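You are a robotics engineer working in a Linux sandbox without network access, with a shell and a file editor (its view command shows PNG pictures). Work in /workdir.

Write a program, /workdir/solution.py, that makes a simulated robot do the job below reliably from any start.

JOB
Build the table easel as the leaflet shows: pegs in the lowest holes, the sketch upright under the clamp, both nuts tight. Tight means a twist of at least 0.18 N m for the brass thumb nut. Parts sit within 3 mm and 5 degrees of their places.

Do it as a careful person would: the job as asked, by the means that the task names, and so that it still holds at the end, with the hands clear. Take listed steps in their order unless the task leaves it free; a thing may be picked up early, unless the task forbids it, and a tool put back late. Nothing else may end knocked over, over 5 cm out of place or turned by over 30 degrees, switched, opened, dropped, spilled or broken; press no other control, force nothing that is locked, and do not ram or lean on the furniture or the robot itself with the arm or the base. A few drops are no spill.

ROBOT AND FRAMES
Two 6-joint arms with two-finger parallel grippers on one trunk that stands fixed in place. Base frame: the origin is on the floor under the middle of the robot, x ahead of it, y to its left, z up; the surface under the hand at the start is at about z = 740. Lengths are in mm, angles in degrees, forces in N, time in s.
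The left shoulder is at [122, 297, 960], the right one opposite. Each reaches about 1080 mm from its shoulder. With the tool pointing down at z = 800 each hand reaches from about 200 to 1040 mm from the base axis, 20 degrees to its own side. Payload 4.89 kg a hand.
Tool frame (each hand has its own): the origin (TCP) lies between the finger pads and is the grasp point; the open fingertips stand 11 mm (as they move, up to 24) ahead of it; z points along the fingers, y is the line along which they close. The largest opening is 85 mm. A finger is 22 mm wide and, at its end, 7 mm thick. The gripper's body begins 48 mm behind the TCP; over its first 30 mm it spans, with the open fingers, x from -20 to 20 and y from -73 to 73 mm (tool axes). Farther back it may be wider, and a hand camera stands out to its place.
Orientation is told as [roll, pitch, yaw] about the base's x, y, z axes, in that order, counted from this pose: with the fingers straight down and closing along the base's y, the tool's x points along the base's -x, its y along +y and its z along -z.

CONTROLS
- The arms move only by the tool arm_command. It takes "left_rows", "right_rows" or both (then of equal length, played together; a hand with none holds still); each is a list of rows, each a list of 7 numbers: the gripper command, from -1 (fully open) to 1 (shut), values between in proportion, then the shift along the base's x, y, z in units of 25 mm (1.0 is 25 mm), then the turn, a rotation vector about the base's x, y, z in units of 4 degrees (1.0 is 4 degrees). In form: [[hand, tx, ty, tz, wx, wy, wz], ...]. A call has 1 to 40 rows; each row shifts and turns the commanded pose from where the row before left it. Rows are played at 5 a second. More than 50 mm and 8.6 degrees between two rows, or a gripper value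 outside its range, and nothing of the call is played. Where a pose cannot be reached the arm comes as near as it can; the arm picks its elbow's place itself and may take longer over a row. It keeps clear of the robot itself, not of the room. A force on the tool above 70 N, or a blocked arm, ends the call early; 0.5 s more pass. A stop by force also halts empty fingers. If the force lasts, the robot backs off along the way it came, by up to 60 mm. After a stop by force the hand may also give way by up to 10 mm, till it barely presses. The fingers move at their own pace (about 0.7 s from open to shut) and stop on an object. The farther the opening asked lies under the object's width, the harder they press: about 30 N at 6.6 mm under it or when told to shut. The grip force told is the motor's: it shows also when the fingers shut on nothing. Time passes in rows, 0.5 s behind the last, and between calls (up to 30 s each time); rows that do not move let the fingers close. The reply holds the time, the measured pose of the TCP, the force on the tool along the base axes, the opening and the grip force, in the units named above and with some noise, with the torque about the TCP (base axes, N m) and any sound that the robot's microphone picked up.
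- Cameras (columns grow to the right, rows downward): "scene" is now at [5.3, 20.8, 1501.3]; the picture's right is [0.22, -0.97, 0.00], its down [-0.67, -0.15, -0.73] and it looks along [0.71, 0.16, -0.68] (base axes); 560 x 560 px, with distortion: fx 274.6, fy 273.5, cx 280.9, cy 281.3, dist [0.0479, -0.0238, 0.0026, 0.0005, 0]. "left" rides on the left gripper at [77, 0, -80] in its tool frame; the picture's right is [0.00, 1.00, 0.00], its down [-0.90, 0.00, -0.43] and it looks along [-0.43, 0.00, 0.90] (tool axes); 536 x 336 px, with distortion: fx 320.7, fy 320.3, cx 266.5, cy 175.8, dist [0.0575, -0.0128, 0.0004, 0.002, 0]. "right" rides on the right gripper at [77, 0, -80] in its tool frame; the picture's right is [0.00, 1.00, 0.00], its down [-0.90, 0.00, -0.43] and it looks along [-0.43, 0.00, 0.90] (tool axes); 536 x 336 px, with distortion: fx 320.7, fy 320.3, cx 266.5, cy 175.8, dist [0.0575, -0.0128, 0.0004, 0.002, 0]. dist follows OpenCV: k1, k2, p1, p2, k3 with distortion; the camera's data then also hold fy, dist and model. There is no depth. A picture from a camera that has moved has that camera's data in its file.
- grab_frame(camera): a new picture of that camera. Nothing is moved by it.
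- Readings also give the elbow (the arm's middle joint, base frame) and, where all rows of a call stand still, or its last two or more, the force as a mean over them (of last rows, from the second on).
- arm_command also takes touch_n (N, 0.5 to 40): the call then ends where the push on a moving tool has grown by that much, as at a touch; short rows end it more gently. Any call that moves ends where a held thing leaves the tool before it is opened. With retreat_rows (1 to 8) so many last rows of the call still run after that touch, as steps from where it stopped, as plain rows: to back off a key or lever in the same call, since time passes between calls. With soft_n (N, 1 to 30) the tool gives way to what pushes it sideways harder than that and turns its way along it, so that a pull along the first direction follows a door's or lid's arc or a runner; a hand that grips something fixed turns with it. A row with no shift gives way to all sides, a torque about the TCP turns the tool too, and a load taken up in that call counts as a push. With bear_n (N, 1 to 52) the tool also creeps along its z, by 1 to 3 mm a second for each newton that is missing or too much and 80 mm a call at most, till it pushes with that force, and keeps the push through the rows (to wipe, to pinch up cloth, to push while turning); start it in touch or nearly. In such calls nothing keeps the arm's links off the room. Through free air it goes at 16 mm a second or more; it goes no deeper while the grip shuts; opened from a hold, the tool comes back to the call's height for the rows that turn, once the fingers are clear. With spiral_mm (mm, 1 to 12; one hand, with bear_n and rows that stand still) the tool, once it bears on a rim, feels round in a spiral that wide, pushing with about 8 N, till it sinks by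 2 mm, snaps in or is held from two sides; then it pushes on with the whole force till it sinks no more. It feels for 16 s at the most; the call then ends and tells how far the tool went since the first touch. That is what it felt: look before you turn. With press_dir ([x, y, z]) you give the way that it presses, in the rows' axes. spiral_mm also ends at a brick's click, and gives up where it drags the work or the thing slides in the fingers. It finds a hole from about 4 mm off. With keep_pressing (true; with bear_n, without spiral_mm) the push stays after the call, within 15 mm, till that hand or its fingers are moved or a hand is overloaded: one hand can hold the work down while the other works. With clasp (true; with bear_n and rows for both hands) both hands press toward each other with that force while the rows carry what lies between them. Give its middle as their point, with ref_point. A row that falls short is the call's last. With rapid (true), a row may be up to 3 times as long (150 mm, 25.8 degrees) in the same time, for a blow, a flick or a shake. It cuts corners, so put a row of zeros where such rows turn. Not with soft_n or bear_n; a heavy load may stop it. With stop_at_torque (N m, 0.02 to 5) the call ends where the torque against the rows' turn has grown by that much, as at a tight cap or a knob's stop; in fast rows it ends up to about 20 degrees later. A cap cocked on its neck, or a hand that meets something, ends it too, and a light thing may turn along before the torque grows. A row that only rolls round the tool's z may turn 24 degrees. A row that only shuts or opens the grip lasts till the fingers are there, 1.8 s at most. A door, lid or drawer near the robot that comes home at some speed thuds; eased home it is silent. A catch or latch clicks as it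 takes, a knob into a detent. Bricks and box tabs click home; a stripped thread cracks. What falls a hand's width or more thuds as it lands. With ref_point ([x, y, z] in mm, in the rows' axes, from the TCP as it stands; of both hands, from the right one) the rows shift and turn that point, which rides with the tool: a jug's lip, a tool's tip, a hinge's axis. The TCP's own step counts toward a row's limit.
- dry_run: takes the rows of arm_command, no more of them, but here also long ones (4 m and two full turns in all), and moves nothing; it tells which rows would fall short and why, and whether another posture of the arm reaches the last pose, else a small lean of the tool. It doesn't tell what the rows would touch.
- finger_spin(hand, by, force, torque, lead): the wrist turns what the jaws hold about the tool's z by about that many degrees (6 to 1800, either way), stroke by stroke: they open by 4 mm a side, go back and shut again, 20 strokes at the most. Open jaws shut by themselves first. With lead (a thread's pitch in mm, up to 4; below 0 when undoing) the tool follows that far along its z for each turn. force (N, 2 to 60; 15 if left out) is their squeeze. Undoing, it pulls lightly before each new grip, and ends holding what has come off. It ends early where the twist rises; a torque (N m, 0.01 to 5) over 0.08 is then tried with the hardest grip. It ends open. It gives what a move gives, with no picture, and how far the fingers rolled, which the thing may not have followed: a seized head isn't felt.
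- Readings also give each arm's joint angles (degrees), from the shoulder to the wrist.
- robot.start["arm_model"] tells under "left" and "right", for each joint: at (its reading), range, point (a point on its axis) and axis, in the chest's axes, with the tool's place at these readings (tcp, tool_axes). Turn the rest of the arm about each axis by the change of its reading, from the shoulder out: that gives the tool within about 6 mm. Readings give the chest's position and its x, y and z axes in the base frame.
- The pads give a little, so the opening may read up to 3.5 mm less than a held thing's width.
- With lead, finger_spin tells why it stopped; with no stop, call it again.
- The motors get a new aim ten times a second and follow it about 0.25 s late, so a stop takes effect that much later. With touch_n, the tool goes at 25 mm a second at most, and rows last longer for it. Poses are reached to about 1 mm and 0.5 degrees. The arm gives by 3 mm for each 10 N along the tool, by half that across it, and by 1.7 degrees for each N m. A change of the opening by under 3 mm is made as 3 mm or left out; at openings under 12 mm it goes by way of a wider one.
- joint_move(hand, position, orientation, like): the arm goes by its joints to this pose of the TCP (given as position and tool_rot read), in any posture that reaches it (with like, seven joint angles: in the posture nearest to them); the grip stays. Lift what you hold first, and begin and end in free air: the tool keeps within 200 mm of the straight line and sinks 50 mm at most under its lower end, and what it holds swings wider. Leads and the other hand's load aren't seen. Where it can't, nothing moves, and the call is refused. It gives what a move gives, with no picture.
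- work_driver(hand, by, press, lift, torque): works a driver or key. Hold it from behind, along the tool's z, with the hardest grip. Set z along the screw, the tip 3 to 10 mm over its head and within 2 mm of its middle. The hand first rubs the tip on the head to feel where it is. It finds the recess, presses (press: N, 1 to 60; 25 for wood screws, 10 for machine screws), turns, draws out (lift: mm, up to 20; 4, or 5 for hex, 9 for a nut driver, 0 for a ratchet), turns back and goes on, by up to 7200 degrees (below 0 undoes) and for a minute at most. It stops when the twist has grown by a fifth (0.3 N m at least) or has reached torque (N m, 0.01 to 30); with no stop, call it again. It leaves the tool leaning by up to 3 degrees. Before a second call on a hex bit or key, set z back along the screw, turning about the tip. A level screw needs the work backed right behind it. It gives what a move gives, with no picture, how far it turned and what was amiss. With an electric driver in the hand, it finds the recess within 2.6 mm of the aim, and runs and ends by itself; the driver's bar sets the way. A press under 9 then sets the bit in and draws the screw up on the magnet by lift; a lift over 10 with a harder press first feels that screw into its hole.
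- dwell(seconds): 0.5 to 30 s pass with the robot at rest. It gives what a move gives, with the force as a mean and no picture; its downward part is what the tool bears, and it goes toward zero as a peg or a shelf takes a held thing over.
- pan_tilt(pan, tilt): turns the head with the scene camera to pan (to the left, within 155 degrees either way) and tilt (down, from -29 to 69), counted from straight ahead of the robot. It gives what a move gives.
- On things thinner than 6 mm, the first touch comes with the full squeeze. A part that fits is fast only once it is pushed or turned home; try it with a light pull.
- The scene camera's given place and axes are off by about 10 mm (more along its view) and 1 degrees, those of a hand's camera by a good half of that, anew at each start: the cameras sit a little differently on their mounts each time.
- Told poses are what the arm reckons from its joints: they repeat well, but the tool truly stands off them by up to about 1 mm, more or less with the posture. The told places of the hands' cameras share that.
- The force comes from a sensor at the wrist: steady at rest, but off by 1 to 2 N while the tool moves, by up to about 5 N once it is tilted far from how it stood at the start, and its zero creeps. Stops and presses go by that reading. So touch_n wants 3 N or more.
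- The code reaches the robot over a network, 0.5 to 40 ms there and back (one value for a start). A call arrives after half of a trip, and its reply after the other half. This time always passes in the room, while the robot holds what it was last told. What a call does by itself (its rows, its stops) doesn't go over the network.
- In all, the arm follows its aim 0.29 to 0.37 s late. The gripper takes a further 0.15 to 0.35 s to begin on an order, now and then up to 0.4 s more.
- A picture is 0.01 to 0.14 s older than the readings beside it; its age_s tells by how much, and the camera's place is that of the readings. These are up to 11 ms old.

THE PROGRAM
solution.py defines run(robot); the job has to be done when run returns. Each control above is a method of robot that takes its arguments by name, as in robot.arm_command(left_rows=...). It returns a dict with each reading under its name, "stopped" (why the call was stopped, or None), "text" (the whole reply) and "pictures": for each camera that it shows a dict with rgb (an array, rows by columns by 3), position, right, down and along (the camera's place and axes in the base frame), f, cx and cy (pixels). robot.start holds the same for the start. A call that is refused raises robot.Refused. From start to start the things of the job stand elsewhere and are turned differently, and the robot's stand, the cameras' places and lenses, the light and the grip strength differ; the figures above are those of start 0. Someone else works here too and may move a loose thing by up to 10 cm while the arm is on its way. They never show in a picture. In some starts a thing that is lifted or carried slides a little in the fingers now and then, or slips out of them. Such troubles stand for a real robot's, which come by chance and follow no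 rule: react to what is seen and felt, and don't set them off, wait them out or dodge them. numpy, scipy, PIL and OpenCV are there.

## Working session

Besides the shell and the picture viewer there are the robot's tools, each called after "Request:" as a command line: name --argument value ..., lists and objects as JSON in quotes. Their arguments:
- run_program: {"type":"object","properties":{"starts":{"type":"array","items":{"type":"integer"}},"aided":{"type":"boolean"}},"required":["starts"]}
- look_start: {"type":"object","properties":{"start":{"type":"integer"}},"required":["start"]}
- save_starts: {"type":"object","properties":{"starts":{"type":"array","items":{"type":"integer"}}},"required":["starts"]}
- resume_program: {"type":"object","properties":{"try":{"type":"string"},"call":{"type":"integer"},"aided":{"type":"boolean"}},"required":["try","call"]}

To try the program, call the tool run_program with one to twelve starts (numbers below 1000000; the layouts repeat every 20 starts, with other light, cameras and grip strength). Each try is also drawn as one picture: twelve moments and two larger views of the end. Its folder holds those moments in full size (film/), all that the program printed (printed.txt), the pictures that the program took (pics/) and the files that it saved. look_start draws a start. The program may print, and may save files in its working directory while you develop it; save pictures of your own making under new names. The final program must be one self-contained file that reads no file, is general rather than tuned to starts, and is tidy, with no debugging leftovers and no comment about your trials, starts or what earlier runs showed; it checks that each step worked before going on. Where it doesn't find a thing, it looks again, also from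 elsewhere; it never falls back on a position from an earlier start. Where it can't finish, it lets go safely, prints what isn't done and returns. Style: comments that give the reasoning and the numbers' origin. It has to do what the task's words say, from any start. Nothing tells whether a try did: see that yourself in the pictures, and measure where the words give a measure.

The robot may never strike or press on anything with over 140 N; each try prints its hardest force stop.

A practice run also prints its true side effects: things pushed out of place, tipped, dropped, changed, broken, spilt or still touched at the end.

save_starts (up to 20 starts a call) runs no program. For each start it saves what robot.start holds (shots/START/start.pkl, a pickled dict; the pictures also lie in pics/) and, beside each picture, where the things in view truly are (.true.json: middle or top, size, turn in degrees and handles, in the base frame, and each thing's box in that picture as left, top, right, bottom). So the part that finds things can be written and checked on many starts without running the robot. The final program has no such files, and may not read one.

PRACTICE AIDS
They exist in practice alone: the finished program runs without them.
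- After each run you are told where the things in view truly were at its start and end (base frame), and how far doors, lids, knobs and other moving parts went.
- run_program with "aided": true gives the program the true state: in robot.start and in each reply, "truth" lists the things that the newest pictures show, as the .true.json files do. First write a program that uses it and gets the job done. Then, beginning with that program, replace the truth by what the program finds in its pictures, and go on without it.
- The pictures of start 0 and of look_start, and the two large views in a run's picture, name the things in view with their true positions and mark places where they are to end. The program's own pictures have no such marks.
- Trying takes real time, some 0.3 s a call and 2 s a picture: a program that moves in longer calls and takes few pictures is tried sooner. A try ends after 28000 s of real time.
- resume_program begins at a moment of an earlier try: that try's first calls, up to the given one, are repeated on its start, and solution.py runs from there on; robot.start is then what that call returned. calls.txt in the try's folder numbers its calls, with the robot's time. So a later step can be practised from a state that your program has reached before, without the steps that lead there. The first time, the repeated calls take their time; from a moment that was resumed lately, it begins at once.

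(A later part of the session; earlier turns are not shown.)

```bash
cd /workdir/dev && python3 - <<'E'
from ed import *
between('p9_job.py','''    def inspect(self, arm, thing, goal):''','''    def finish(self''','''    def inspect(self, arm, thing, goal):
        """The pose that a part is to end in, and its offset from there, or None if it is not
        seen: by a new picture, and if that does not show it, from other sides too. The
        canvas always needs those, as only its ends tell where it is on the ledge."""
        thing.pose, views, canvas = goal, [arm.look()], thing.kind == "canvas"
        starts = [shift(x) for x in range(-20, 21, 5)] if canvas else [shift(0, 0, z) for z in (0, 5, 10)]
        middle = thing.hull().mean(0)
        if thing.kind == "peg":     # the push may have moved the base
            thing.pose = goal = self.sight_easel(views) @ goal
        for look_again in [True] if canvas else [False, True]:
            if look_again:
                self.other(arm).back_out()
                views += self.close_ups(arm, thing.middle())
            if canvas:
                self.sight_easel(views)
                thing.pose = goal = self.base.pose @ arm.hold.place
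            trials = []
            for start in starts:
                move, edges = fit(views, [Thing(thing.kind, goal @ start)], goal @ shift(*middle),
                                  (2, 2, 3, 1, 1, 1), self.solids([thing]))
                trials.append((edges - np.abs(start[:3, 3]) @ (0.002, 0, 0.02), edges, move @ goal @ start))
            _, edges, found = max(trials, key=lambda trial: trial[0])
            log("  result", untwist(shift(*-middle) @ inv(goal) @ found @ shift(*middle)), edges, len(views), [round(float(t[1]), 2) for t in trials])  #DEV
            [shot("done_" + thing.kind, v, [t for t in self.built() if t is not thing] + [Thing(thing.kind, found)]) for v in views[:4]]  #DEV
            # In one picture, up to half of an absent part's edges fall on those of its mates.
            if edges > (0.47 if look_again else 0.6):
                return goal, apply(inv(goal) @ found, middle) - middle
        return goal, None

''')
E
sed -n '/== checkpoint 13$/,$p' ../runs/044_start145/log.txt | grep -v "arrived\|  found\|  seat\|  spot" | cut -c1-140 | sed 's/  */ /g' | awk 'NR<60' | grep -v '^ *[0-9.]* \['; ls ../runs/044_start145/*.jpg | tail -12
```

```text
 661.4 == checkpoint 13
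 661.4 take nut left merit -1.8 cost 0.0 opening 48
 669.9 sight nut [ 0.8 0.25 0.56 -0. -0. -0.01] 0.88
 673.0 down [ 0.14 1.08 -0.67 0.2 -0.1 -0.35] [-0.7 -1.1 -0.3] None 
 674.8 shut [ 0.14 1.08 -0.37 0.2 -0.1 -0.35] 26.90 32.90 [-0.41 -1.16 -0.13]
 679.9 # left ['heard: thud', 'stopped in row 12 (left hand): the held thing left the tool'] [ 0.1 -1. -0.6] 26.90
 679.9 TROUBLE the nut has slipped out of the fingers 
 732.9 hunt nut 0.84 [ 605.15 -191.79 767.6 ] 5
 732.9 close 0.89 [ 604.32 -191.75 767.3 ] tilt 0.00
 762.1 hunt nut 0.52 [692.35 25.76 752.43] 3
 762.1 close 0.62 [693.11 24.19 753.16] tilt 90.00
 762.1 == checkpoint 113
 762.1 take nut left merit -1.9 cost 0.0 opening 48
 774.7 sight nut [ 0.9 0.55 0.69 -0. -0. -0.01] 0.90
 777.6 down [-0.58 -0.09 0.16 -0.1 0.1 -0.19] [-0.1 -1.7 -0.2] None 
 779.5 shut [-0.58 -0.19 0.16 -0.1 0.1 -0.19] 26.00 32.80 [-0.09 -1.92 -0.31]
 782.3 # left ['stopped in row 1 (left hand): the held thing left the tool'] [-0.2 -2.1 -0.5] 26.40
 782.3 TROUBLE the nut has slipped out of the fingers 
 839.8 hunt nut 0.84 [ 604.75 -176.14 767.6 ] 5
 839.8 close 0.89 [ 604.69 -176.21 767.13] tilt 0.00
 868.9 hunt nut 0.52 [694.57 27.17 747.6 ] 3
 868.9 close 0.70 [693.26 24.32 753.36] tilt 90.00
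 868.9 == checkpoint 213
 868.9 take nut left merit -1.8 cost 0.0 opening 48
 881.1 sight nut [ 0.66 0.77 0.69 -0. -0. -0.01] 0.93
 884.1 down [ 0.05 0.14 -0.3 -0. 0. 0.01] [-0.5 -2.5 0.6] None 
 885.9 shut [ 0.05 0.14 -0.2 -0. 0. 0.01] 26.40 33.00 [-0.8 -2.27 0.41]
 892.8 in hand [-0.13 -0. 0.09 0. -0. -0. ] 0.73
 892.8 loose [-1.29 1.52 1.31] 0.89 0.83
 892.8 easel [ 0.06 0.24 1.18 -0. 0. 0.05] 0.64
 892.8 stud alone 0.76 with washer 0.86
 892.8 mate [ 0.25 -0.22 -0.33 0.22 0.17 -0. ] 0.86 top [ 0.89 -1.07 -0.33]
 899.8 in hand [-0.1 0. 0.09 0. -0. -0. ] 0.66
 899.8 loose [-1.06 1.24 0.8 ] 0.85 0.81
 899.8 SLID
 899.8 stud alone 0.77 with washer 0.85
 899.8 mate [ 0.02 -0.07 -0.27 0. -0.08 -0. ] 0.85 top [ 0.62 -1.14 -0.6 ]
 902.1 in hand [-0.01 0.05 0.02 -0. -0. -0. ] 0.80
 902.1 stud alone 0.73 with washer 0.82
 902.1 mate [ 0.05 -0.06 -0.34 0. -0.05 -0. ] 0.82 top [ 0.47 -1.21 -0.94]
 910.4 tip 8.55
 917.1 landed 6.39 7.35
 980.9 # left ['fingers rolled: 980.0', 'strokes: 6'] [ 0. -1.8 6.6] 26.40
 980.9 spin 1800 980.00 40.00 [-0.99 -1.38 -1.06] [ 0.18 -0.11 -0.03]
1043.5 # left ['fingers rolled: 900.0', 'strokes: 6'] [-0.99 -1.38 -1.06] 40.00
1043.5 spin 1800 1880.00 39.30 [-0.99 -1.13 0.22] [ 0.18 -0.17 -0.05]
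1079.9 # left ['fingers rolled: 279.0', 'strokes: 4', 'stopped: the twist at the wrist rose to the torque asked for'] [-0.99 -1.13 0.22]
1079.9 spin 1800 2159.00 39.60 [-0.97 -1.3 -0.4 ] [ 0.16 -0.12 -0.03]
1082.4 result [-0.72 -0.2 0.85 0.12 0.25 -0. ] 0.90 1 [0.9, 0.9, 0.27]
1082.4 == checkpoint 14
1082.4 TROUBLE no hand can bring a nut to its place 
1157.1 hunt nut 0.44 [691.8 23.67 752.43] 6
../runs/044_start145/s062_done_nut.jpg
../runs/044_start145/s063_trouble.jpg
../runs/044_start145/s064_hunt_nut.jpg
../runs/044_start145/s065_trouble.jpg
../runs/044_start145/s066_hunt_nut.jpg
../runs/044_start145/s067_trouble.jpg
../runs/044_start145/s068_hunt_nut.jpg
../runs/044_start145/s069_trouble.jpg
../runs/044_start145/s070_hunt_nut.jpg
../runs/044_start145/s071_trouble.jpg
../runs/044_start145/s072_hunt_nut.jpg
../runs/044_start145/s073_trouble.jpg
```

```bash
cd /workdir/dev && python3 -c "
from mont import *
d='/workdir/runs/044_start145/'
mont([d+'s064_hunt_nut.jpg',d+'s066_hunt_nut.jpg'],'/workdir/m0.png',2,0.7)"; cat > t_145.py <<'E'
from t_st import *
W=state('044_start145',14); th=W.loose('nut')[0]; print(th.middle(),th.pose[:3,2],apply(inv(W.base.pose),th.middle()),W.base.pose[:3,3],[(t.kind,t.middle().round()) for t in W.things if t.place is None])
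print(len(W.holds(th,th.pose)),'holds')
for a in W.arms:
    ob=W.obstacles(a,[th],[W.other(a).rest]); rs=[]
    for gp in grips('nut'):
        T=th.pose@gp.entry
        if T[2,2]<-.4: rs.append((round(W.room_along(a,[moved(T,(0,0,dz)) for dz in (0,25,55)],ob,gp.width+9,close=True),1),T[:3,2].round(2),T[:3,0].round(2)))
    for r in sorted(rs,key=lambda r:-r[0])[:5]: print(a.side,*r)
E
python3 t_145.py
```

```text
[693.26  24.32 753.36] [0.7  0.71 0.  ] [133.45  89.08  12.09] [583.46 141.31 741.27] [('holder', array([ 866., -171.,  755.])), ('leaflet', array([1011.,  433.,  872.])), ('block', array([ 593., -126.,  754.])), ('cup', array([736.,  88., 765.])), ('nut', array([693.,  24., 753.]))]
0 holds
left -16.1 [ 0.24  0.75 -0.61] [-0.75 -0.26 -0.61]
left -16.1 [ 0.75  0.26 -0.61] [-0.24 -0.75 -0.61]
left -16.1 [ 0.75  0.26 -0.61] [0.24 0.75 0.61]
left -16.1 [ 0.24  0.75 -0.61] [0.75 0.26 0.61]
left -20.2 [-0.63 -0.65 -0.42] [ 0.3   0.3  -0.91]
right -16.1 [ 0.24  0.75 -0.61] [-0.75 -0.26 -0.61]
right -16.1 [ 0.75  0.26 -0.61] [-0.24 -0.75 -0.61]
right -16.1 [ 0.75  0.26 -0.61] [0.24 0.75 0.61]
right -16.1 [ 0.24  0.75 -0.61] [0.75 0.26 0.61]
right -23.0 [ 0.49  0.51 -0.71] [-0.49 -0.51 -0.71]
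```

View /workdir/m0.png

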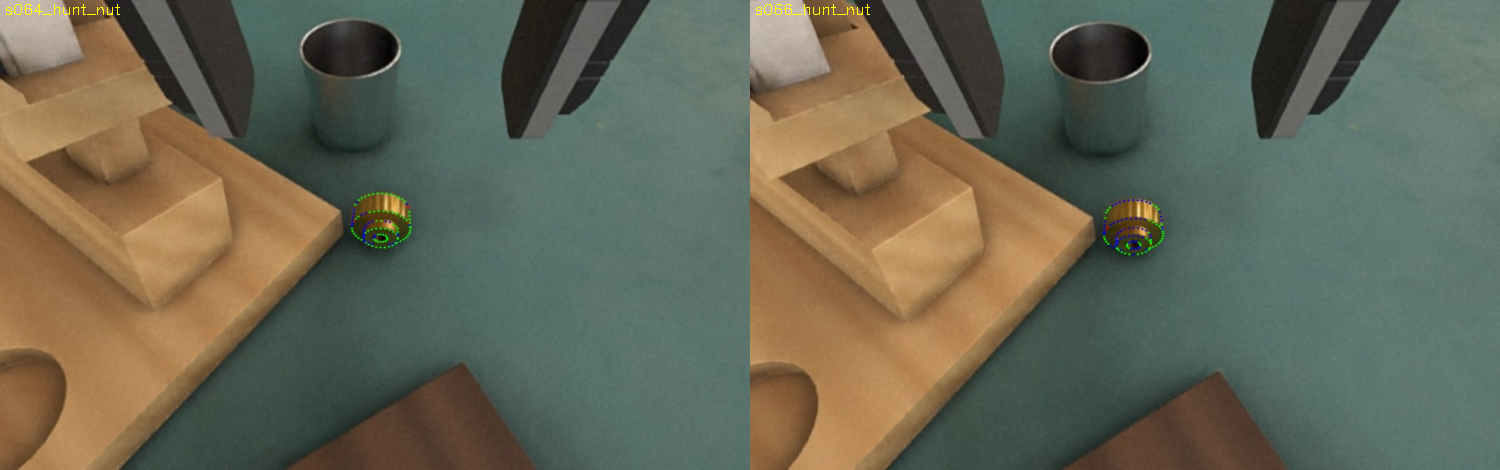

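```bash
cd /workdir/dev && cat > t_mc.py <<'E'
# t_mc.py KIND N [touch] : can a fallen part be brought home? (kinematics only)
import sys
ARGS=sys.argv[1:]; sys.argv=sys.argv[:1]
exec(open('t_plan.py').read())
import glob
STATE=dict(upright=4,peg=6,ledge=7,clamp=9,rail=10,washer=12,nut=14,cup=15)
runs=sorted(glob.glob('/workdir/runs/044_start*')+glob.glob('/workdir/runs/042_start*'))
def setup(kind,seed,touch):
    global W
    rng=np.random.default_rng(seed)
    while 1:
        f=f'{rng.choice(runs)}/state_{STATE[kind]:02d}.pkl'
        if os.path.exists(f): break
    r=FakeRobot(0); r.rows=0; r.w=0; W=Sim(r); W.note=''; DEV['W']=W; restore(W,pickle.load(open(f,'rb')))
    for a in W.arms: a.pose=a.aim=a.rest
    th=W.loose(kind)[0]; rests=LOOKS[kind][2]; k=int(rng.integers(len(rests))); k=len(rests)-1 if kind in('peg','cup') else k
    under=figure(kind,rests[k])[0]; others=[t for t in W.things if t is not th]
    ob=Obstacles([s for t in others for s in t.solids()],[],0); hull=th.hull()
    def gapat(P):
        pts=apply(P,hull); return ob.gaps(np.c_[pts,np.zeros(len(pts))]).min()-(1.5 if kind in('nut','cup') else .5)
    while 1:
        c=W.base.pose[:2,3]*.5+th.middle()[:2]*.5; xy=c+rng.normal(0,130,2); yaw=rng.uniform(0,360)
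        P=shift(*xy,W.table)@rz(yaw)@under
        if inset(W.top,Thing(kind,P).outline()[:,:2]).min()<5 or gapat(P)<=0: continue
        if touch:
            d=rz(yaw)[:3,1]*rng.choice([-1,1]) if kind in ROUND and abs(rests[k][2,2])<.5 else rz(rng.uniform(0,360))[:3,0]
            for i in range(150):
                if gapat(moved(P,d))<=0: break
                P=moved(P,d)
            else: continue
        break
    th.pose=P; near=min(others,key=lambda t:Obstacles(t.solids(),[],0).gaps(np.c_[apply(P,hull),np.zeros(len(hull))]).min())
    return W,th,k,near.kind,gapat(P)
if __name__=='__main__':
  for kind in ARGS[0].split(','):
    bad=0; N=int(ARGS[1]); t0=time.time()
    for seed in range(N):
        W,th,k,near,gp=setup(kind,seed,'touch' in ARGS); at=th.middle(); rel=apply(inv(W.base.pose),at); nh=len(W.holds(th,th.pose))
        try: W.build(*STEPS[STATE[kind]-3])
        except Trouble as e: bad+=1; print(' ',kind,seed,'rest',k,at[:2].round(),'rel',rel[:2].round(),near,'%.0f'%gp,'holds',nh,W.note[:60],str(e)[:22],flush=True)
    print(kind,'failed',bad,'of',N,'%.0fs'%(time.time()-t0),flush=True)
E
(timeout 560 python3 t_mc.py nut,peg,washer 30 touch > /tmp/mc0.txt 2>&1 & timeout 560 python3 t_mc.py nut,peg,washer,rail,upright 30 > /tmp/mc1.txt 2>&1; wait); cat /tmp/mc0.txt; echo; cat /tmp/mc1.txt
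```

```text
  nut 3 rest 0 [693. -34.] rel [134.  26.] base 0 holds 0  no hand can bring a nu
  nut 4 rest 2 [ 638. -319.] rel [268.  24.] block 0 holds 0  no hand can bring a nu
  nut 5 rest 2 [699. 130.] rel [-132.   31.] base 0 holds 0  no hand can bring a nu
  nut 6 rest 1 [898. 222.] rel [-88. 323.] leaflet 0 holds 0  no hand can bring a nu
  nut 7 rest 1 [ 513. -204.] rel [155. -84.] block 0 holds 0  no hand can bring a nu
  nut 10 rest 2 [ 527. -194.] rel [194. -70.] block 1 holds 0  no hand can bring a nu
  nut 12 rest 0 [721.  18.] rel [70. 94.] base 0 holds 0  no hand can bring a nu
  nut 13 rest 2 [ 705. -129.] rel [129.  88.] base 1 holds 0  no hand can bring a nu
  nut 14 rest 2 [ 769. -206.] rel [207. 173.] holder 0 holds 0  no hand can bring a nu
  nut 15 rest 2 [ 640. -263.] rel [215.  43.] block 1 holds 0  no hand can bring a nu
  nut 16 rest 1 [ 690. -107.] rel [88. 94.] base 0 holds 0  no hand can bring a nu
  nut 18 rest 1 [711. -66.] rel [66. 94.] base 0 holds 0  no hand can bring a nu
  nut 20 rest 0 [711.  50.] rel [-50.  95.] base 0 holds 0  no hand can bring a nu
  nut 21 rest 2 [ 596. -399.] rel [349.  -1.] block 0 holds 0  no hand can bring a nu
  nut 22 rest 1 [690. -38.] rel [38. 94.] base 0 holds 0  no hand can bring a nu
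  nut 23 rest 2 [ 727. -176.] rel [270. 121.] holder 0 holds 0  no hand can bring a nu
  nut 26 rest 1 [670. -89.] rel [241.  47.] block 0 holds 0  no hand can bring a nu
  nut 27 rest 2 [718. -30.] rel [128.  87.] base 0 holds 0  no hand can bring a nu
  nut 28 rest 2 [ 618. -155.] rel [268.   9.] block 0 holds 0  no hand can bring a nu
nut failed 19 of 30 17s
  peg 0 rest 1 [548. -11.] rel [145. -60.] block 0 holds 0  no hand can bring a pe
  peg 1 rest 1 [ 795. -101.] rel [196. 155.] holder 0 holds 0  no hand can bring a pe
  peg 3 rest 1 [770. 123.] rel [-21. 103.] base 0 holds 0  no hand can bring a pe
  peg 4 rest 1 [621.  87.] rel [-136.    7.] base 0 holds 0  no hand can bring a pe
  peg 6 rest 1 [714.   8.] rel [ 92. 104.] base 1 holds 0  no hand can bring a pe
  peg 7 rest 1 [ 718. -208.] rel [159. 122.] canvas 0 holds 0  no hand can bring a pe
  peg 8 rest 1 [ 834. -247.] rel [198. 219.] holder 0 holds 0  no hand can bring a pe
  peg 9 rest 1 [761. -74.] rel [180. 137.] holder 1 holds 0  no hand can bring a pe
  peg 10 rest 1 [690. -22.] rel [22. 94.] base 1 holds 0  no hand can bring a pe
  peg 12 rest 1 [634. -84.] rel [162.  -3.] block 1 holds 0  no hand can bring a pe
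  peg 14 rest 1 [685. 114.] rel [-113.   89.] base 1 holds 0  no hand can bring a pe
  peg 15 rest 1 [1022.   28.] rel [-76. 428.] leaflet 0 holds 0  no hand can bring a pe
  peg 16 rest 1 [ 784. -283.] rel [264. 188.] canvas 1 holds 0  no hand can bring a pe
  peg 17 rest 1 [ 713. -162.] rel [112.  98.] base 0 holds 0  no hand can bring a pe
  peg 18 rest 1 [704.  15.] rel [-16.  88.] base 0 holds 0  no hand can bring a pe
  peg 19 rest 1 [783. -89.] rel [183. 145.] canvas 0 holds 0  no hand can bring a pe
  peg 20 rest 1 [843. 205.] rel [-205.  228.] clamp 0 holds 0  cla:L-5>(608,269) no hand can bring a pe
  peg 21 rest 1 [688. -32.] rel [-18.  93.] base 0 holds 0  no hand can bring a pe
  peg 22 rest 1 [ 890. -289.] rel [290. 295.] holder 1 holds 0  no hand can bring a pe
  peg 23 rest 1 [724. -15.] rel [112.  91.] base 0 holds 0  no hand can bring a pe
  peg 25 rest 1 [505.  59.] rel [-79. -90.] base 0 holds 0  no hand can bring a pe
  peg 27 rest 1 [727.  -0.] rel [97. 90.] base 1 holds 0  no hand can bring a pe
  peg 28 rest 1 [811. -63.] rel [143. 184.] canvas 0 holds 0  no hand can bring a pe
  peg 29 rest 1 [ 684. -172.] rel [123.  89.] base 0 holds 0  no hand can bring a pe
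peg failed 24 of 30 36s
  washer 0 rest 0 [ 645. -167.] rel [314.  11.] block 0 holds 0  no hand can bring a wa
  washer 1 rest 0 [468. -33.] rel [  92. -162.] cup 0 holds 4  was:R-12 the fingers met someth
  washer 2 rest 0 [713.  66.] rel [ 95. 116.] cup 1 holds 0  cup:R-6>(600,-300) was:L-11 ~ the fingers met someth
  washer 3 rest 0 [652. -21.] rel [121. -15.] base 0 holds 0  no hand can bring a wa
  washer 4 rest 0 [696. -54.] rel [ 4. 81.] base 0 holds 0  no hand can bring a wa
  washer 5 rest 0 [ 612. -122.] rel [122. -55.] base 1 holds 0  no hand can bring a wa
  washer 6 rest 0 [888. 271.] rel [-138.  320.] leaflet 0 holds 0  no hand can bring a wa
  washer 7 rest 0 [ 516. -397.] rel [348. -80.] block 1 holds 4  was:R-11 the fingers met someth
  washer 8 rest 0 [ 567. -171.] rel [121. -48.] base 0 holds 0  no hand can bring a wa
  washer 9 rest 0 [692. -36.] rel [131.  74.] base 0 holds 0  no hand can bring a wa
  washer 10 rest 0 [ 664. -122.] rel [122.  68.] base 0 holds 0  no hand can bring a wa
  washer 11 rest 0 [514. -42.] rel [ 41. -81.] base 0 holds 0  no hand can bring a wa
  washer 12 rest 0 [711.  69.] rel [19. 91.] base 0 holds 0  no hand can bring a wa
  washer 13 rest 0 [ 604. -239.] rel [238. -14.] block 0 holds 1  was:L-21 the fingers met someth
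  washer 14 rest 0 [ 782. -249.] rel [250. 185.] holder 0 holds 1  was:R-18 the fingers met someth
  washer 15 rest 0 [574.  81.] rel [-131.  -22.] base 0 holds 0  no hand can bring a wa
  washer 16 rest 0 [676. -58.] rel [38. 81.] base 0 holds 0  no hand can bring a wa
  washer 17 rest 0 [ 654. -171.] rel [121.  39.] base 0 holds 0  no hand can bring a wa
  washer 18 rest 0 [ 726. -276.] rel [276. 109.] block 0 holds 0  no hand can bring a wa
  washer 19 rest 0 [ 643. -237.] rel [316.  -7.] block 1 holds 0  no hand can bring a wa
  washer 20 rest 0 [697.  80.] rel [-80.  81.] base 0 holds 0  no hand can bring a wa
  washer 21 rest 0 [ 514. -276.] rel [227. -82.] block 0 holds 0  no hand can bring a wa
  washer 22 rest 0 [ 670. -118.] rel [118.  74.] base 0 holds 0  no hand can bring a wa
  washer 23 rest 0 [589. -76.] rel [197. -30.] block 0 holds 0  no hand can bring a wa
  washer 24 rest 0 [ 710. -247.] rel [228. 113.] block 0 holds 1  was:R-14 the fingers met someth
  washer 25 rest 0 [542. 101.] rel [-121.  -53.] base 0 holds 0  no hand can bring a wa
  washer 26 rest 0 [755.  68.] rel [101. 158.] cup 0 holds 0  cup:R-6>(600,-300) was:L-11 the fingers met someth
  washer 27 rest 0 [708. -32.] rel [131.  80.] base 0 holds 1  was:R-13 the fingers met someth
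  washer 28 rest 0 [697. -29.] rel [131.  64.] base 0 holds 0  no hand can bring a wa
  washer 29 rest 0 [ 514. -248.] rel [199. -82.] block 0 holds 0  no hand can bring a wa
washer failed 30 of 30 40s

  nut 5 rest 2 [788.  90.] rel [-91. 120.] base 27 holds 0  no hand can bring a nu
  nut 9 rest 2 [975.  17.] rel [128. 363.] holder 137 holds 0  no hand can bring a nu
  nut 10 rest 2 [ 514. -254.] rel [254. -82.] block 14 holds 0  no hand can bring a nu
  nut 12 rest 0 [722.  17.] rel [71. 95.] base 1 holds 0  no hand can bring a nu
  nut 15 rest 2 [ 649. -265.] rel [217.  52.] block 10 holds 0  no hand can bring a nu
  nut 18 rest 1 [916. -76.] rel [ 76. 300.] holder 134 holds 7  nut:L-14>(590,240) no hand can bring a nu
  nut 21 rest 2 [ 793. -431.] rel [381. 197.] holder 73 holds 0  no hand can bring a nu
  nut 23 rest 2 [640. -75.] rel [186.  18.] block 21 holds 0  no hand can bring a nu
  nut 27 rest 2 [722. -90.] rel [186. 101.] holder 20 holds 0  no hand can bring a nu
nut failed 9 of 30 40s
  peg 0 rest 1 [546.   2.] rel [132. -59.] base 5 holds 0  no hand can bring a pe
  peg 1 rest 1 [868.  21.] rel [ 82. 241.] leaflet 88 holds 0  no hand can bring a pe
  peg 3 rest 1 [801.  58.] rel [ 43. 135.] base 30 holds 0  no hand can bring a pe
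  peg 4 rest 1 [621.  87.] rel [-136.    7.] base 0 holds 0  no hand can bring a pe
  peg 5 rest 1 [801. -94.] rel [ 93. 135.] base 33 holds 0  no hand can bring a pe
  peg 8 rest 1 [774.  -3.] rel [-46. 160.] base 55 holds 0  no hand can bring a pe
  peg 9 rest 1 [743. -89.] rel [192. 116.] block 2 holds 0  no hand can bring a pe
  peg 10 rest 1 [716. -33.] rel [ 33. 120.] base 27 holds 0  no hand can bring a pe
  peg 12 rest 1 [902.  67.] rel [ 42. 281.] leaflet 29 holds 0  no hand can bring a pe
  peg 14 rest 1 [701. 115.] rel [-114.  105.] base 17 holds 0  no hand can bring a pe
  peg 16 rest 1 [ 799. -268.] rel [250. 203.] holder 18 holds 0  no hand can bring a pe
  peg 17 rest 1 [ 698. -202.] rel [152.  83.] base 11 holds 0  no hand can bring a pe
  peg 19 rest 1 [891.  30.] rel [ 77. 265.] leaflet 77 holds 0  no hand can bring a pe
  peg 20 rest 1 [856. 113.] rel [-114.  241.] clamp 91 holds 0  no hand can bring a pe
  peg 21 rest 1 [ 921. -372.] rel [323. 325.] holder 167 holds 0  no hand can bring a pe
  peg 22 rest 1 [ 931. -259.] rel [259. 336.] holder 48 holds 0  no hand can bring a pe
  peg 25 rest 1 [497.  60.] rel [-80. -97.] base 8 holds 0  no hand can bring a pe
  peg 28 rest 1 [801. -13.] rel [ 96. 165.] canvas 49 holds 0  no hand can bring a pe
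  peg 29 rest 1 [ 737. -167.] rel [118. 142.] canvas 37 holds 0  no hand can bring a pe
peg failed 19 of 30 46s
  washer 0 rest 0 [509.  65.] rel [ 63. -86.] base 1 holds 0  no hand can bring a wa
  washer 1 rest 0 [551. -41.] rel [109. -81.] base 1 holds 0  no hand can bring a wa
  washer 2 rest 0 [511. -36.] rel [ 163. -100.] base 37 holds 13  was:L-12 the fingers met someth
  washer 3 rest 0 [624. -66.] rel [166. -43.] base 35 holds 10  was:R-12 the fingers met someth
  washer 4 rest 0 [ 697. -206.] rel [155.  82.] base 25 holds 0  no hand can bring a wa
  washer 5 rest 0 [ 853. -133.] rel [132. 186.] block 71 holds 1  was:R-11 the fingers met someth
  washer 6 rest 0 [ 860. -383.] rel [501. 180.] block 154 holds 9  was:R-12 the fingers met someth
  washer 7 rest 0 [ 748. -225.] rel [175. 151.] holder 27 holds 2  was:L-17 ~ the fingers met someth
  washer 8 rest 0 [764. -67.] rel [ 16. 148.] base 58 holds 8  was:R-11 ~ the fingers met someth
  washer 9 rest 0 [957.  57.] rel [ 85. 351.] leaflet 156 holds 3  was:L-11 the fingers met someth
  washer 10 rest 0 [693. -54.] rel [54. 98.] base 7 holds 0  no hand can bring a wa
  washer 11 rest 0 [758.  44.] rel [-43. 163.] base 73 holds 9  was:R-12 ~ the fingers met someth
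  washer 12 rest 0 [721.  55.] rel [ 33. 100.] base 9 holds 1  was:L-22 ~ the fingers met someth
  washer 13 rest 0 [ 800. -108.] rel [109. 183.] holder 80 holds 3  was:R-11 the fingers met someth
  washer 14 rest 0 [ 927. -229.] rel [231. 330.] holder 53 holds 5  was:R-12 the fingers met someth
  washer 15 rest 0 [496. 111.] rel [-161. -100.] base 35 holds 20  was:L-12 the fingers met someth
  washer 16 rest 0 [692. -42.] rel [22. 98.] base 7 holds 0  no hand can bring a wa
  washer 17 rest 0 [ 889. -115.] rel [ 64. 274.] holder 46 holds 3  was:L-13 the fingers met someth
  washer 18 rest 0 [890. -38.] rel [ 39. 274.] holder 164 holds 6  was:R-11 the fingers met someth
  washer 19 rest 0 [ 672. -230.] rel [312.  23.] block 30 holds 3  was:R-12 the fingers met someth
  washer 20 rest 0 [785.  23.] rel [-23. 169.] base 78 holds 8  was:R-12 ~ the fingers met someth
  washer 21 rest 0 [ 770. -392.] rel [343. 174.] holder 37 holds 10  was:R-11 the fingers met someth
  washer 22 rest 0 [ 770. -324.] rel [324. 173.] holder 30 holds 1  was:R-14 the fingers met someth
  washer 23 rest 0 [618. -35.] rel [150.  -9.] base 19 holds 3  was:R-14 the fingers met someth
  washer 24 rest 0 [ 567. -207.] rel [187. -30.] cup 34 holds 4  was:R-11 the fingers met someth
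  washer 25 rest 0 [541. 112.] rel [-132.  -55.] base 2 holds 0  no hand can bring a wa
  washer 26 rest 0 [751. -38.] rel [204. 137.] block 73 holds 7  was:R-12 the fingers met someth
  washer 27 rest 0 [702. -49.] rel [149.  77.] base 18 holds 5  was:R-12 the fingers met someth
  washer 28 rest 0 [608. -58.] rel [174. -19.] block 22 holds 1  was:R-17 the fingers met someth
  washer 29 rest 0 [ 475. -236.] rel [ 187. -121.] block 40 holds 11  was:R-12 the fingers met someth
washer failed 30 of 30 50s
  rail 0 rest 1 [704. 393.] rel [-228.  158.] base 105 holds 0  no hand can bring a ra
  rail 1 rest 1 [822. 286.] rel [-185.  225.] leaflet 2 holds 0  no hand can bring a ra
  rail 4 rest 1 [688. 241.] rel [-291.   71.] base 124 holds 0  no hand can bring a ra
  rail 5 rest 1 [719. 220.] rel [-221.   52.] base 94 holds 0  no hand can bring a ra
  rail 6 rest 1 [954. -93.] rel [231. 325.] holder 52 holds 0  no hand can bring a ra
  rail 7 rest 1 [739.  95.] rel [-144.  142.] base 42 holds 0  no hand can bring a ra
  rail 9 rest 1 [754.  24.] rel [ 83. 147.] holder 25 holds 0  no hand can bring a ra
  rail 10 rest 1 [764. -92.] rel [ 94. 168.] base 44 holds 0  no hand can bring a ra
  rail 13 rest 1 [804. 111.] rel [-110.  187.] base 30 holds 0  no hand can bring a ra
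  rail 14 rest 1 [679. 312.] rel [-310.   82.] base 105 holds 0  no hand can bring a ra
  rail 15 rest 1 [802. -56.] rel [  7. 205.] base 41 holds 0  no hand can bring a ra
  rail 16 rest 1 [803. 177.] rel [-196.  207.] leaflet 64 holds 0  no hand can bring a ra
  rail 17 rest 1 [885.  28.] rel [-79. 269.] leaflet 45 holds 0  no hand can bring a ra
  rail 21 rest 1 [ 896. -102.] rel [ 52. 300.] leaflet 88 holds 0  no hand can bring a ra
  rail 23 rest 1 [787. -11.] rel [ 97. 152.] holder 4 holds 0  no hand can bring a ra
  rail 27 rest 1 [843. 244.] rel [-163.  163.] leaflet 11 holds 0  no hand can bring a ra
  rail 28 rest 1 [768. 385.] rel [-290.   66.] leaflet 14 holds 0  no hand can bring a ra
rail failed 17 of 30 23s
  upright 16 rest 1 [750. 207.] rel [-226.  156.] clamp 0 holds 0  no hand can bring a up
upright failed 1 of 30 19s
```

```bash
cd /workdir/dev && python3 - <<'E'
from ed import *
sub('t_plan.py','''    if poses: self.aim=self.pose=poses[-1]
''','''    if o.get('touch_n')==3: return
    if poses: self.aim=self.pose=poses[-1]
''')
E
cat > t_mc2.py <<'E'
import sys
A=sys.argv[1:]; exec(open('t_mc.py').read().replace("__name__=='__main__'","0"))
for seed in map(int,A[1:]):
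    W,th,k,near,gp=setup(A[0],seed,False); print(seed,th.middle(),th.pose[:3,2],'low',th.outline()[:,2].min()-W.table)
    for a in W.arms:
        ob=W.obstacles(a,[th],[W.other(a).rest]); rs=[]
        for gp in grips(A[0]):
            T=th.pose@gp.entry
            if T[2,2]<-.4:
                p=a.posture(T); b=p and a.balls(T,gp.width,p[1]); 
                rs.append((round(W.room_along(a,[moved(T,(0,0,dz)) for dz in (0,25,55)],ob,gp.width+9,close=True),1),T[:3,2].round(2),T[:3,0].round(2),p and b[np.argmin(ob.gaps(b)*np.where(b[:,3]<9,4,1))].round(1)))
        for r in sorted(rs,key=lambda r:-r[0])[:4]: print('  ',a.side,*r)
E
python3 t_mc2.py peg 21 19 20; python3 t_mc2.py nut 9 21;  (timeout 500 python3 t_mc.py ledge,clamp 30 > /tmp/mc0.txt 2>&1 & timeout 500 python3 t_mc.py washer,cup 30 > /tmp/mc1.txt 2>&1; wait); cat /tmp/mc0.txt /tmp/mc1.txt | cut -c1-90 | awk '/failed/{print;next} {k=$1" rest"$4; c[k]++} END{for(k in c) print k,c[k]}'; grep "rest 0" /tmp/mc0.txt | cut -c1-110;  grep "cup\|washer" /tmp/mc1.txt | cut -c1-110
```

```text
21 [ 921.2  -372.19  746.95] [0.85 0.53 0.  ] low 0.0
   left -inf [-0.65 -0.41 -0.64] [-0.54 -0.34  0.77] None
   left -inf [-0.82 -0.13 -0.56] [-0.34 -0.67  0.66] None
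   left -inf [-0.48 -0.68 -0.56] [-0.75 -0.02  0.66] None
   left -inf [-0.48 -0.68 -0.56] [ 0.75  0.02 -0.66] None
   right 3.7 [ 0. -0. -1.] [-0.85 -0.53  0.  ] [ 938.7 -374.4  744.6    3.5]
   right -14.0 [ 0.27 -0.42 -0.87] [-0.85 -0.53 -0.  ] [ 929.  -358.9  739.7    3.5]
   right -28.0 [ 0.06 -0.89 -0.45] [-0.96 -0.17  0.21] [ 922.6 -351.6  739.8    7. ]
   right -70.0 [ 0.46 -0.73 -0.5 ] [-0.85 -0.53 -0.  ] [ 712.6 -320.3  849.2   70. ]
19 [890.8   29.75 746.69] [0.93 0.37 0.  ] low 0.0
   left -14.0 [ 0.18 -0.46 -0.87] [-0.93 -0.37 -0.  ] [901.6  41.2 739.5   3.5]
   left -32.0 [ 0.32 -0.81 -0.5 ] [-0.93 -0.37 -0.  ] [892.2  44.6 737.9   7. ]
   left -35.0 [-0.1  -0.89 -0.45] [-0.98  0.01  0.21] [911.6 147.  805.9  40. ]
   left -inf [-0.71 -0.28 -0.64] [-0.6  -0.24  0.77] None
   right -inf [-0.71 -0.28 -0.64] [-0.6  -0.24  0.77] None
   right -inf [-0.83  0.02 -0.56] [-0.46 -0.59  0.66] None
   right -inf [-0.59 -0.58 -0.56] [-0.74  0.12  0.66] None
   right -inf [-0.59 -0.58 -0.56] [ 0.74 -0.12 -0.66] None
20 [855.66 113.45 746.73] [-0.99 -0.14  0.  ] low 0.0
   left 3.7 [-0.  0. -1.] [0.99 0.14 0.  ] [839.  122.7 744.4   3.5]
   left -11.3 [ 0.42  0.06 -0.91] [0.9  0.13 0.42] [692.3 109.7 967.   52. ]
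   left -14.0 [ 0.8  -0.21 -0.56] [0.58 0.47 0.66] [842.3 121.3 740.7   3.5]
   left -14.0 [ 0.07 -0.49 -0.87] [ 0.99  0.14 -0.  ] [839.4 120.1 739.5   3.5]
   right -14.0 [-0.07  0.49 -0.87] [ 0.99  0.14 -0.  ] [841.6 104.6 739.5   3.5]
   right -33.8 [ 0.31  0.84 -0.45] [ 0.95 -0.23  0.21] [ 731.  -247.6  792.7   70. ]
   right -45.9 [ 0.71  0.43 -0.56] [ 0.69 -0.29  0.66] [ 645.3 -101.1  814.1   64. ]
   right -51.9 [ 0.35  0.51 -0.78] [ 0.93 -0.08  0.37] [674.8 -50.3 900.1  52. ]
9 [974.69  16.86 752.17] [ 0.22 -0.98  0.  ] low 0.0
   left -3.6 [ 0.15 -0.69 -0.71] [-0.15  0.69 -0.71] [955.8  23.  741.9   3.5]
   left -3.6 [ 0.15 -0.69 -0.71] [ 0.15 -0.69  0.71] [988.5  30.2 741.9   3.5]
   left -19.8 [ 0.5  -0.61 -0.61] [ 0.19  0.77 -0.61] [961.5  18.8 739.5   3.5]
   left -19.8 [ 0.5  -0.61 -0.61] [-0.19 -0.77  0.61] [963.   24.6 734.9   3.5]
   right -14.0 [ 0.19  0.77 -0.61] [-0.5   0.61  0.61] [964.3   7.9 738.9   3.5]
   right -14.0 [ 0.19  0.77 -0.61] [ 0.5  -0.61 -0.61] [964.3   7.9 738.9   3.5]
   right -inf [-0.2   0.88 -0.42] [ 0.09 -0.41 -0.91] None
   right -inf [-0.15  0.69 -0.71] [-0.15  0.69  0.71] None
21 [ 793.48 -430.83  752.74] [0.85 0.53 0.  ] low 0.0
   left -inf [-0.77 -0.48 -0.42] [ 0.36  0.22 -0.91] None
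   left -inf [-0.6  -0.38 -0.71] [-0.6  -0.38  0.71] None
   left -inf [-0.79 -0.08 -0.61] [-0.41 -0.68  0.61] None
   left -inf [-0.41 -0.68 -0.61] [-0.79 -0.08  0.61] None
   right -3.6 [ 0.6   0.38 -0.71] [-0.6  -0.38 -0.71] [ 793.  -451.4  742.5    3.5]
   right -3.6 [ 0.6   0.38 -0.71] [0.6  0.38 0.71] [ 775.2 -423.   742.5    3.5]
   right -14.0 [-0.41 -0.68 -0.61] [-0.79 -0.08  0.61] [ 792.  -418.4  739.5    3.5]
   right -19.8 [ 0.41  0.68 -0.61] [-0.79 -0.08 -0.61] [ 795.  -444.5  740.1    3.5]
ledge failed 26 of 30 9s
clamp failed 26 of 30 6s
washer failed 6 of 30 58s
cup failed 14 of 30 30s
ledge rest3 9
washer rest0 6
cup rest2 14
clamp rest1 9
clamp rest2 8
clamp rest3 9
ledge rest1 9
ledge rest2 8
  washer 0 rest 0 [509.  65.] rel [ 63. -86.] base 1 holds 0  no hand can bring a wa
  washer 1 rest 0 [551. -41.] rel [109. -81.] base 1 holds 0  no hand can bring a wa
  washer 4 rest 0 [ 697. -206.] rel [155.  82.] base 25 holds 0  no hand can bring a wa
  washer 10 rest 0 [693. -54.] rel [54. 98.] base 7 holds 0  no hand can bring a wa
  washer 16 rest 0 [692. -42.] rel [22. 98.] base 7 holds 0  no hand can bring a wa
  washer 25 rest 0 [541. 112.] rel [-132.  -55.] base 2 holds 0  no hand can bring a wa
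washer failed 6 of 30 58s
  cup 1 rest 2 [512.  38.] rel [  26. -111.] base 7 holds 0  no hand can bring a cu
  cup 3 rest 2 [ 635. -241.] rel [343. -28.] block 1 holds 4  no hand can bring a cu
  cup 4 rest 2 [ 733. -187.] rel [137. 116.] base 17 holds 1  no hand can bring a cu
  cup 5 rest 2 [ 800. -126.] rel [126. 131.] base 20 holds 0  no hand can bring a cu
  cup 8 rest 2 [ 804. -245.] rel [195. 188.] holder 20 holds 0  no hand can bring a cu
  cup 10 rest 2 [ 773. -130.] rel [129. 177.] holder 46 holds 0  no hand can bring a cu
  cup 11 rest 2 [838. -30.] rel [ 28. 241.] leaflet 116 holds 0  no hand can bring a cu
  cup 12 rest 2 [483.  24.] rel [  40. -143.] base 31 holds 4  no hand can bring a cu
  cup 17 rest 2 [850. -84.] rel [ 35. 234.] holder 76 holds 0  no hand can bring a cu
  cup 19 rest 2 [475. 120.] rel [ -57. -141.] base 28 holds 4  no hand can bring a cu
  cup 20 rest 2 [765. -59.] rel [ 58. 148.] base 39 holds 0  no hand can bring a cu
  cup 22 rest 2 [ 850. -400.] rel [397. 256.] holder 51 holds 2  no hand can bring a cu
  cup 23 rest 2 [ 653. -145.] rel [252.  47.] block 23 holds 2  no hand can bring a cu
  cup 26 rest 2 [697. 240.] rel [-153.   96.] base 3 holds 2  no hand can bring a cu
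cup failed 14 of 30 30s
```

```bash
cd /workdir/runs && python3 - <<'E'
import glob,re,collections
rows=collections.defaultdict(list)
for f in sorted(glob.glob('0*/log.txt')):
    L=open(f).read().split('\n'); d=f.split('/')[0]
    if int(d[:3])<28: continue
    for i,l in enumerate(L):
        m=re.search(r'TROUBLE (?:the (\w+) has slipped|forced drop of the (\w+))',l)
        if not m: continue
        k=m.group(1) or m.group(2); res='?'; cur=None; got=[]
        for l2 in L[i+1:]:
            h=re.search(r'hunt (\w+)',l2)
            if h: cur=h.group(1)
            c=re.search(r'close ([\d.]+) \[(.*)\] tilt ([\d.]+)',l2)
            if c and cur==k and float(c.group(1))>.6: got.append('%.0f@z%.0f'%(float(c.group(3)),float(c.group(2).split()[2])))
            if 'checkpoint' in l2: break
        rows[k].append(('F:' if m.group(2) else '')+'/'.join(got))
for k,v in rows.items(): print(k,len(v),v)
E
ls -d 0* | wc -l
```

```text
ledge 6 ['', '', 'F:0@z747', '0@z748', '0@z749', '0@z748']
peg 11 ['', '', 'F:0@z762', 'F:0@z762/0@z762', 'F:0@z762/0@z762', 'F:90@z747/0@z762', '90@z747/0@z763', 'F:0@z765/90@z749', '', '0@z763', '0@z763']
clamp 1 ['']
upright 4 ['F:90@z748/90@z748', '90@z747', '90@z748', '90@z748/90@z748']
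cup 5 ['F:87@z762', 'F:86@z763', 'F:87@z765', '86@z763', '0@z765']
rail 5 ['F:0@z744', 'F:0@z745', '0@z746', '0@z745', '0@z746']
washer 4 ['F:0@z768/0@z760', 'F:0@z769/0@z769', '0@z762', '']
nut 8 ['F:0@z766/180@z746', 'F:0@z767/0@z767', '0@z767/0@z767', '0@z768/0@z768', '180@z768/0@z768', '0@z768/180@z747', '0@z767/90@z753', '0@z767/90@z753']
base 4 ['', '', '', '']
146
```

```bash
cd /workdir/dev && python3 - <<'E'
from ed import *
f='p8_hands.py'
between(f,'''@functools.lru_cache(maxsize=None)
def grips(kind):''','''Hold = collections''','''@functools.lru_cache(maxsize=None)
def grips(kind):
    """The fingertips stay 1.5 mm over what a thing lies on."""
    def plain(floor, width, cost=0, cants=(0, -8, 8), leans=(0, -18, 18, -35, 35)):
        return [(floor @ way, width, lean, cant, cost + abs(lean) / 8 + abs(cant) / 2)
                for way in all_round(180) for lean in leans for cant in cants]

    def along_post(z, half):
        return shift(0, half - 1.5, z) @ rx(90) @ rz(90)

    def aslant(z, width, angle, aside, depth):
        """At an angle to a round thing's axis, so that it can be given a quarter turn."""
        return [(shift(0, 0, z) @ ry(side * angle) @ shift(side * aside, 0, -depth), width, 0, 0, 10) for side in (-1, 1)]

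    def by_end(length, y, z, roll, width):
        """At 45 degrees on the end of a board that lies rolled so, to stand it on the other."""
        return [(shift(side * (length / 2 - 14), y, z) @ rx(-roll) @ rz(90 - 90 * side * np.sign(lean)), width, lean, 0, 10)
                for side in (-1, 1) for lean in (-45, 45)]

    table = {
        "base": plain(SOCKETS @ shift(0, 0, -29), 38, cants=[0]),
        # The hand leans towards the stud, so that it is above the foot when the upright
        # stands, and the camera sees the foot. The less it leans, the lower it must hold.
        "upright": [(rz(a) @ along_post(z, half), width, lean, 0, cost)
                    for a, half, width in ((0, 8, 22), (90, 11, 16))
                    for z, lean, cost in ((96, 52, 0), (82, 40, 1), (70, 28, 3))]
        + plain(along_post(120, 8), 22, 10) + plain(rz(90) @ along_post(120, 11), 16, 10),
        # Leaning, the hand is above the peg's axis at the hole, with the camera looking down on it.
        "peg": [(shift(6, 0, 23), 13.8, -22, 0, 0), (shift(5, 0, 22), 13.8, -40, 0, 3),
                (shift(0, 0, 24), 13.8, 0, 0, 10), (shift(-5, 0, 22), 13.8, 40, 0, 10)]
        # One that lies is taken by its head, or beside a wall by its two ends.
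        + [(shift(5.6, 0, 29) @ ry(-90), 13.8, 50, 0, 4)] + plain(shift(5.4, 0, 32) @ ry(-90), 13.8, 10, [0])
        + [(shift(5.4, y, 24) @ ry(-90) @ rz(a), 47.7, 0, 0, 14) for y in (-6, 6) for a in (-90, 90)],
        # The hand cannot pass between the uprights, so it holds the ledge outside them.
        "ledge": [(shift(86 * side, -9, 1.5) @ rz(90 - 90 * side * np.sign(lean)), 50, lean, 0, cost)
                  for side in (-1, 1) for lean, cost in ((48, 0), (58, 2), (-38, 4))] + plain(shift(0, -9, 1.5), 50, 10)
        + by_end(200, -9, 13, 180, 50) + by_end(200, -6, 6, 90, 12) + by_end(200, -12, 8.7, -90, 17.4),
        "canvas": plain(shift(0, 0, CANVAS[2] - 35), CANVAS[1], cants=[0]),
        "clamp": plain(shift(0, -9, -3.5), 50) + by_end(164, -9, -3.5, 0, 50)
        + by_end(164, -9, 10.5, 180, 50) + by_end(164, -6, 3.3, 90, 17.4) + by_end(164, -12, 3.3, -90, 17.4),
        "rail": plain(shift(0, 0, 1.5), 24) + by_end(170, 0, 1.5, 0, 24) + by_end(170, -9, 6, 90, 12),
        # The fingers pass the washer on both sides of its ridge. Leaning, the pads take it
        # near their lower corners. On a flat top only the very corners get down to it.
        "washer": [(shift(0, 0, -3), 21, 0, 0, 0), (shift(-5, 0, -4), 21, 22, 0, 2), (shift(5, 0, -4), 21, -22, 0, 3),
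                   (shift(-5.8, 0, 1.3), 21, 58, 0, 9, True)],
        # A nut that has rolled up to a wall is taken by its faces.
        "nut": [(shift(0, 0, 2), 26.5, 0, 0, 0), (shift(0, 0, 2), 26.5, 25, 0, 10)]
        + aslant(9.75, 26.5, 45, 0, 4) + aslant(9.75, 26.5, 135, 8, 2.5) + aslant(9.75, 26.5, 90, 0, 8)
        + [(shift(10, 0, 7.5) @ ry(-90) @ rz(a), 15, lean, 0, 14) for a in (-90, 90) for lean in (0, -15, 15)],
        "cup": [(shift(0, 0, 16), 47, lean, 0, abs(lean) / 3) for lean in (0, -15, 15)]
        + [grip for angle in (45, 90, 135) for grip in aslant(28, 47, angle, 0, 10)],
    }
    return [Grip(way @ floor, *rest) for floor, *rest in table[kind] for way in likenesses(kind)]


def likenesses(kind):
    """The turns after which a thing is as before."""
    return all_round(15 if kind == "washer" else 30 if kind in ROUND else 180 if kind in ("upright", "rail") else 360)


def level(thing):
    """The thing's pose, turned level on the side that is lowest now."""
    ups = [(rest @ way)[2, :3] for rest in LOOKS[thing.kind][2] for way in likenesses(thing.kind)]
    return turn(swing(thing.pose[:3, :3] @ max(ups, key=lambda up: up @ thing.pose[2, :3]), Z)) @ thing.pose


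def quarter_turns(kind, pose):
    """The rests that bring an overturned part nearer to upright. A round one goes by way
    of its side, and a board by way of an end, as a finger would otherwise get under it."""
    if kind not in ("nut", "cup", "ledge", "clamp", "rail") or pose[2, 2] > 0.7:
        return []
    if pose[2, 2] < -0.5 or (kind not in ROUND and abs(pose[2, 0]) < 0.7):
        return [ry(90) @ way for way in (likenesses(kind) if kind in ROUND else all_round(180))]
    return [shift()]


''')
sub(f,'''    def free_spots(self, thing, keep_off=()):
        """Poses in which the thing could be set down, with 25 mm of bare table round it;
        those in easy reach and near to it come first."""
        here = thing.middle()
        rests = [figure(thing.kind, rest)[0] for rest in next_rests(thing)]
''','''    def free_spots(self, thing, keep_off=(), rests=None):
        """Poses in which the thing could be set down, as it lies or in the given rests, with
        25 mm of bare table round it; those in easy reach and near to it come first."""
        here = thing.middle()
        rests = [figure(thing.kind, rest)[0] for rest in rests or [level(thing)]]
''')
f='p9_job.py'
between(f,'''    def build(self, kind, place):''','''            neighbours = [t''','''    def relay(self, thing, among):
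        """Lay a part down where one of those holds takes it. An overturned one is given a
        quarter turn, or else laid where it can be given one. True if it was moved."""
        def useful(spot):
            rests = quarter_turns(thing.kind, spot)
            holds = self.holds(thing, spot, None if rests else among)
            return any((rest @ hold.grip.tool)[2, 2] < -0.6 for hold in holds for rest in rests) if rests else holds

        return any(self.shift_to(thing, self.free_spots(thing, [self.base.footprint(40)], rests), useful)
                   for rests in (quarter_turns(thing.kind, thing.pose), [level(thing)]) if rests)

    def build(self, kind, place):
        """Fetch a part and seat it. One that no grip takes straight there is first laid
        down where one does, or freed of a neighbour."""
        if kind in self.doubted and self.missing(kind) and self.fallen_home(kind, place):
            return
        keep_off = [self.base.footprint(40)]
        for _ in range(6):
            among, hold, thing = self.best_way(kind, place)
            if hold:
                self.take(thing, hold)
                return self.seat(hold.arm)
            if not among:
                break
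            if any(self.relay(thing, among) for thing in self.loose(kind)):
                continue
''')
f='p7_sight.py'
sub(f,'[shift(), rx(173), rx(90), rx(-90)]),','[shift(), rx(173), rx(90), rx(-90), ry(90), ry(-90)]),')
sub(f,'[shift(), FLIP, rx(90), rx(-90)]),','[shift(), FLIP, rx(90), rx(-90), ry(90), ry(-90)]),')
sub(f,'"rail": (WOOD, [0], [shift(), rx(90)]),','"rail": (WOOD, [0], [shift(), rx(90), ry(90)]),')
sub('t_mc.py',"k=len(rests)-1 if kind in('peg','cup') else k","k=len(rests)-1 if kind in('peg','cup') else k%{'rail':2}.get(kind,4)")
sub('t_mc.py',"        except Trouble as e: bad+=1;","        except Trouble as e: bad+=1;")
E
grep -n "upside_down\|next_rests" *.py | cut -c1-100; (timeout 570 python3 t_mc.py nut,cup,peg 30 > /tmp/mc0.txt 2>&1 & timeout 570 python3 t_mc.py rail,clamp,ledge 24 > /tmp/mc1.txt 2>&1; wait); cat /tmp/mc0.txt /tmp/mc1.txt | cut -c1-150
```

```text
  nut 12 rest 0 [722.  17.] rel [71. 95.] base 1 holds 0  no hand can bring a nu
  nut 18 rest 1 [916. -76.] rel [ 76. 300.] holder 134 holds 7  nut:L-14>(590,240) nut:L-10>(590,240) nut:L-10>(590,240) nu no hand can bring a nu
nut failed 2 of 30 90s
  cup 1 rest 2 [512.  38.] rel [  26. -111.] base 7 holds 0  no hand can bring a cu
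  cup 11 rest 2 [838. -30.] rel [ 28. 241.] leaflet 116 holds 0  no hand can bring a cu
  cup 20 rest 2 [765. -59.] rel [ 58. 148.] base 39 holds 0  no hand can bring a cu
cup failed 3 of 30 63s
  peg 3 rest 1 [801.  58.] rel [ 43. 135.] base 30 holds 0  no hand can bring a pe
  peg 4 rest 1 [621.  87.] rel [-136.    7.] base 0 holds 0  no hand can bring a pe
  peg 16 rest 1 [ 799. -268.] rel [250. 203.] holder 18 holds 0  no hand can bring a pe
  peg 18 rest 1 [957.  57.] rel [-57. 341.] leaflet 62 holds 0  no hand can bring a pe
  peg 29 rest 1 [ 737. -167.] rel [118. 142.] canvas 37 holds 0  no hand can bring a pe
peg failed 5 of 30 88s
  rail 6 rest 1 [954. -93.] rel [231. 325.] holder 52 holds 0  no hand can bring a ra
rail failed 1 of 24 45s
  clamp 0 rest 3 [833. 113.] rel [ 68. 243.] cup 31 holds 0  no hand can bring a cl
  clamp 6 rest 3 [922. -85.] rel [218. 295.] holder 33 holds 0  no hand can bring a cl
  clamp 7 rest 3 [703.  75.] rel [-124.  107.] base 5 holds 2  cla:L-10>(594,231) cla:L-13>(600,249) no free way for the le
  clamp 10 rest 1 [747.  38.] rel [-36. 153.] base 4 holds 2  cla:R-14>(594,231) ~ cla:L-13>(600,249) no free way for the le
  clamp 16 rest 3 [742. 234.] rel [-253.  147.] rail 26 holds 2  cla:L-10>(594,231) cla:L-13>(600,249) no free way for the le
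  clamp 19 rest 2 [765.  29.] rel [ 64. 139.] base 43 holds 4  cla:L-18 no free way for the le
clamp failed 6 of 24 34s
  ledge 6 rest 3 [875. -79.] rel [205. 248.] canvas 10 holds 0  no hand can bring a le
  ledge 7 rest 3 [797.  49.] rel [-98. 202.] leaflet 5 holds 0  no hand can bring a le
  ledge 19 rest 2 [720.  61.] rel [27. 98.] base 1 holds 2  led:L-19 no free way for the le
  ledge 23 rest 0 [1016.  146.] rel [-97. 349.] leaflet 14 holds 0  no hand can bring a le
ledge failed 4 of 24 32s
```

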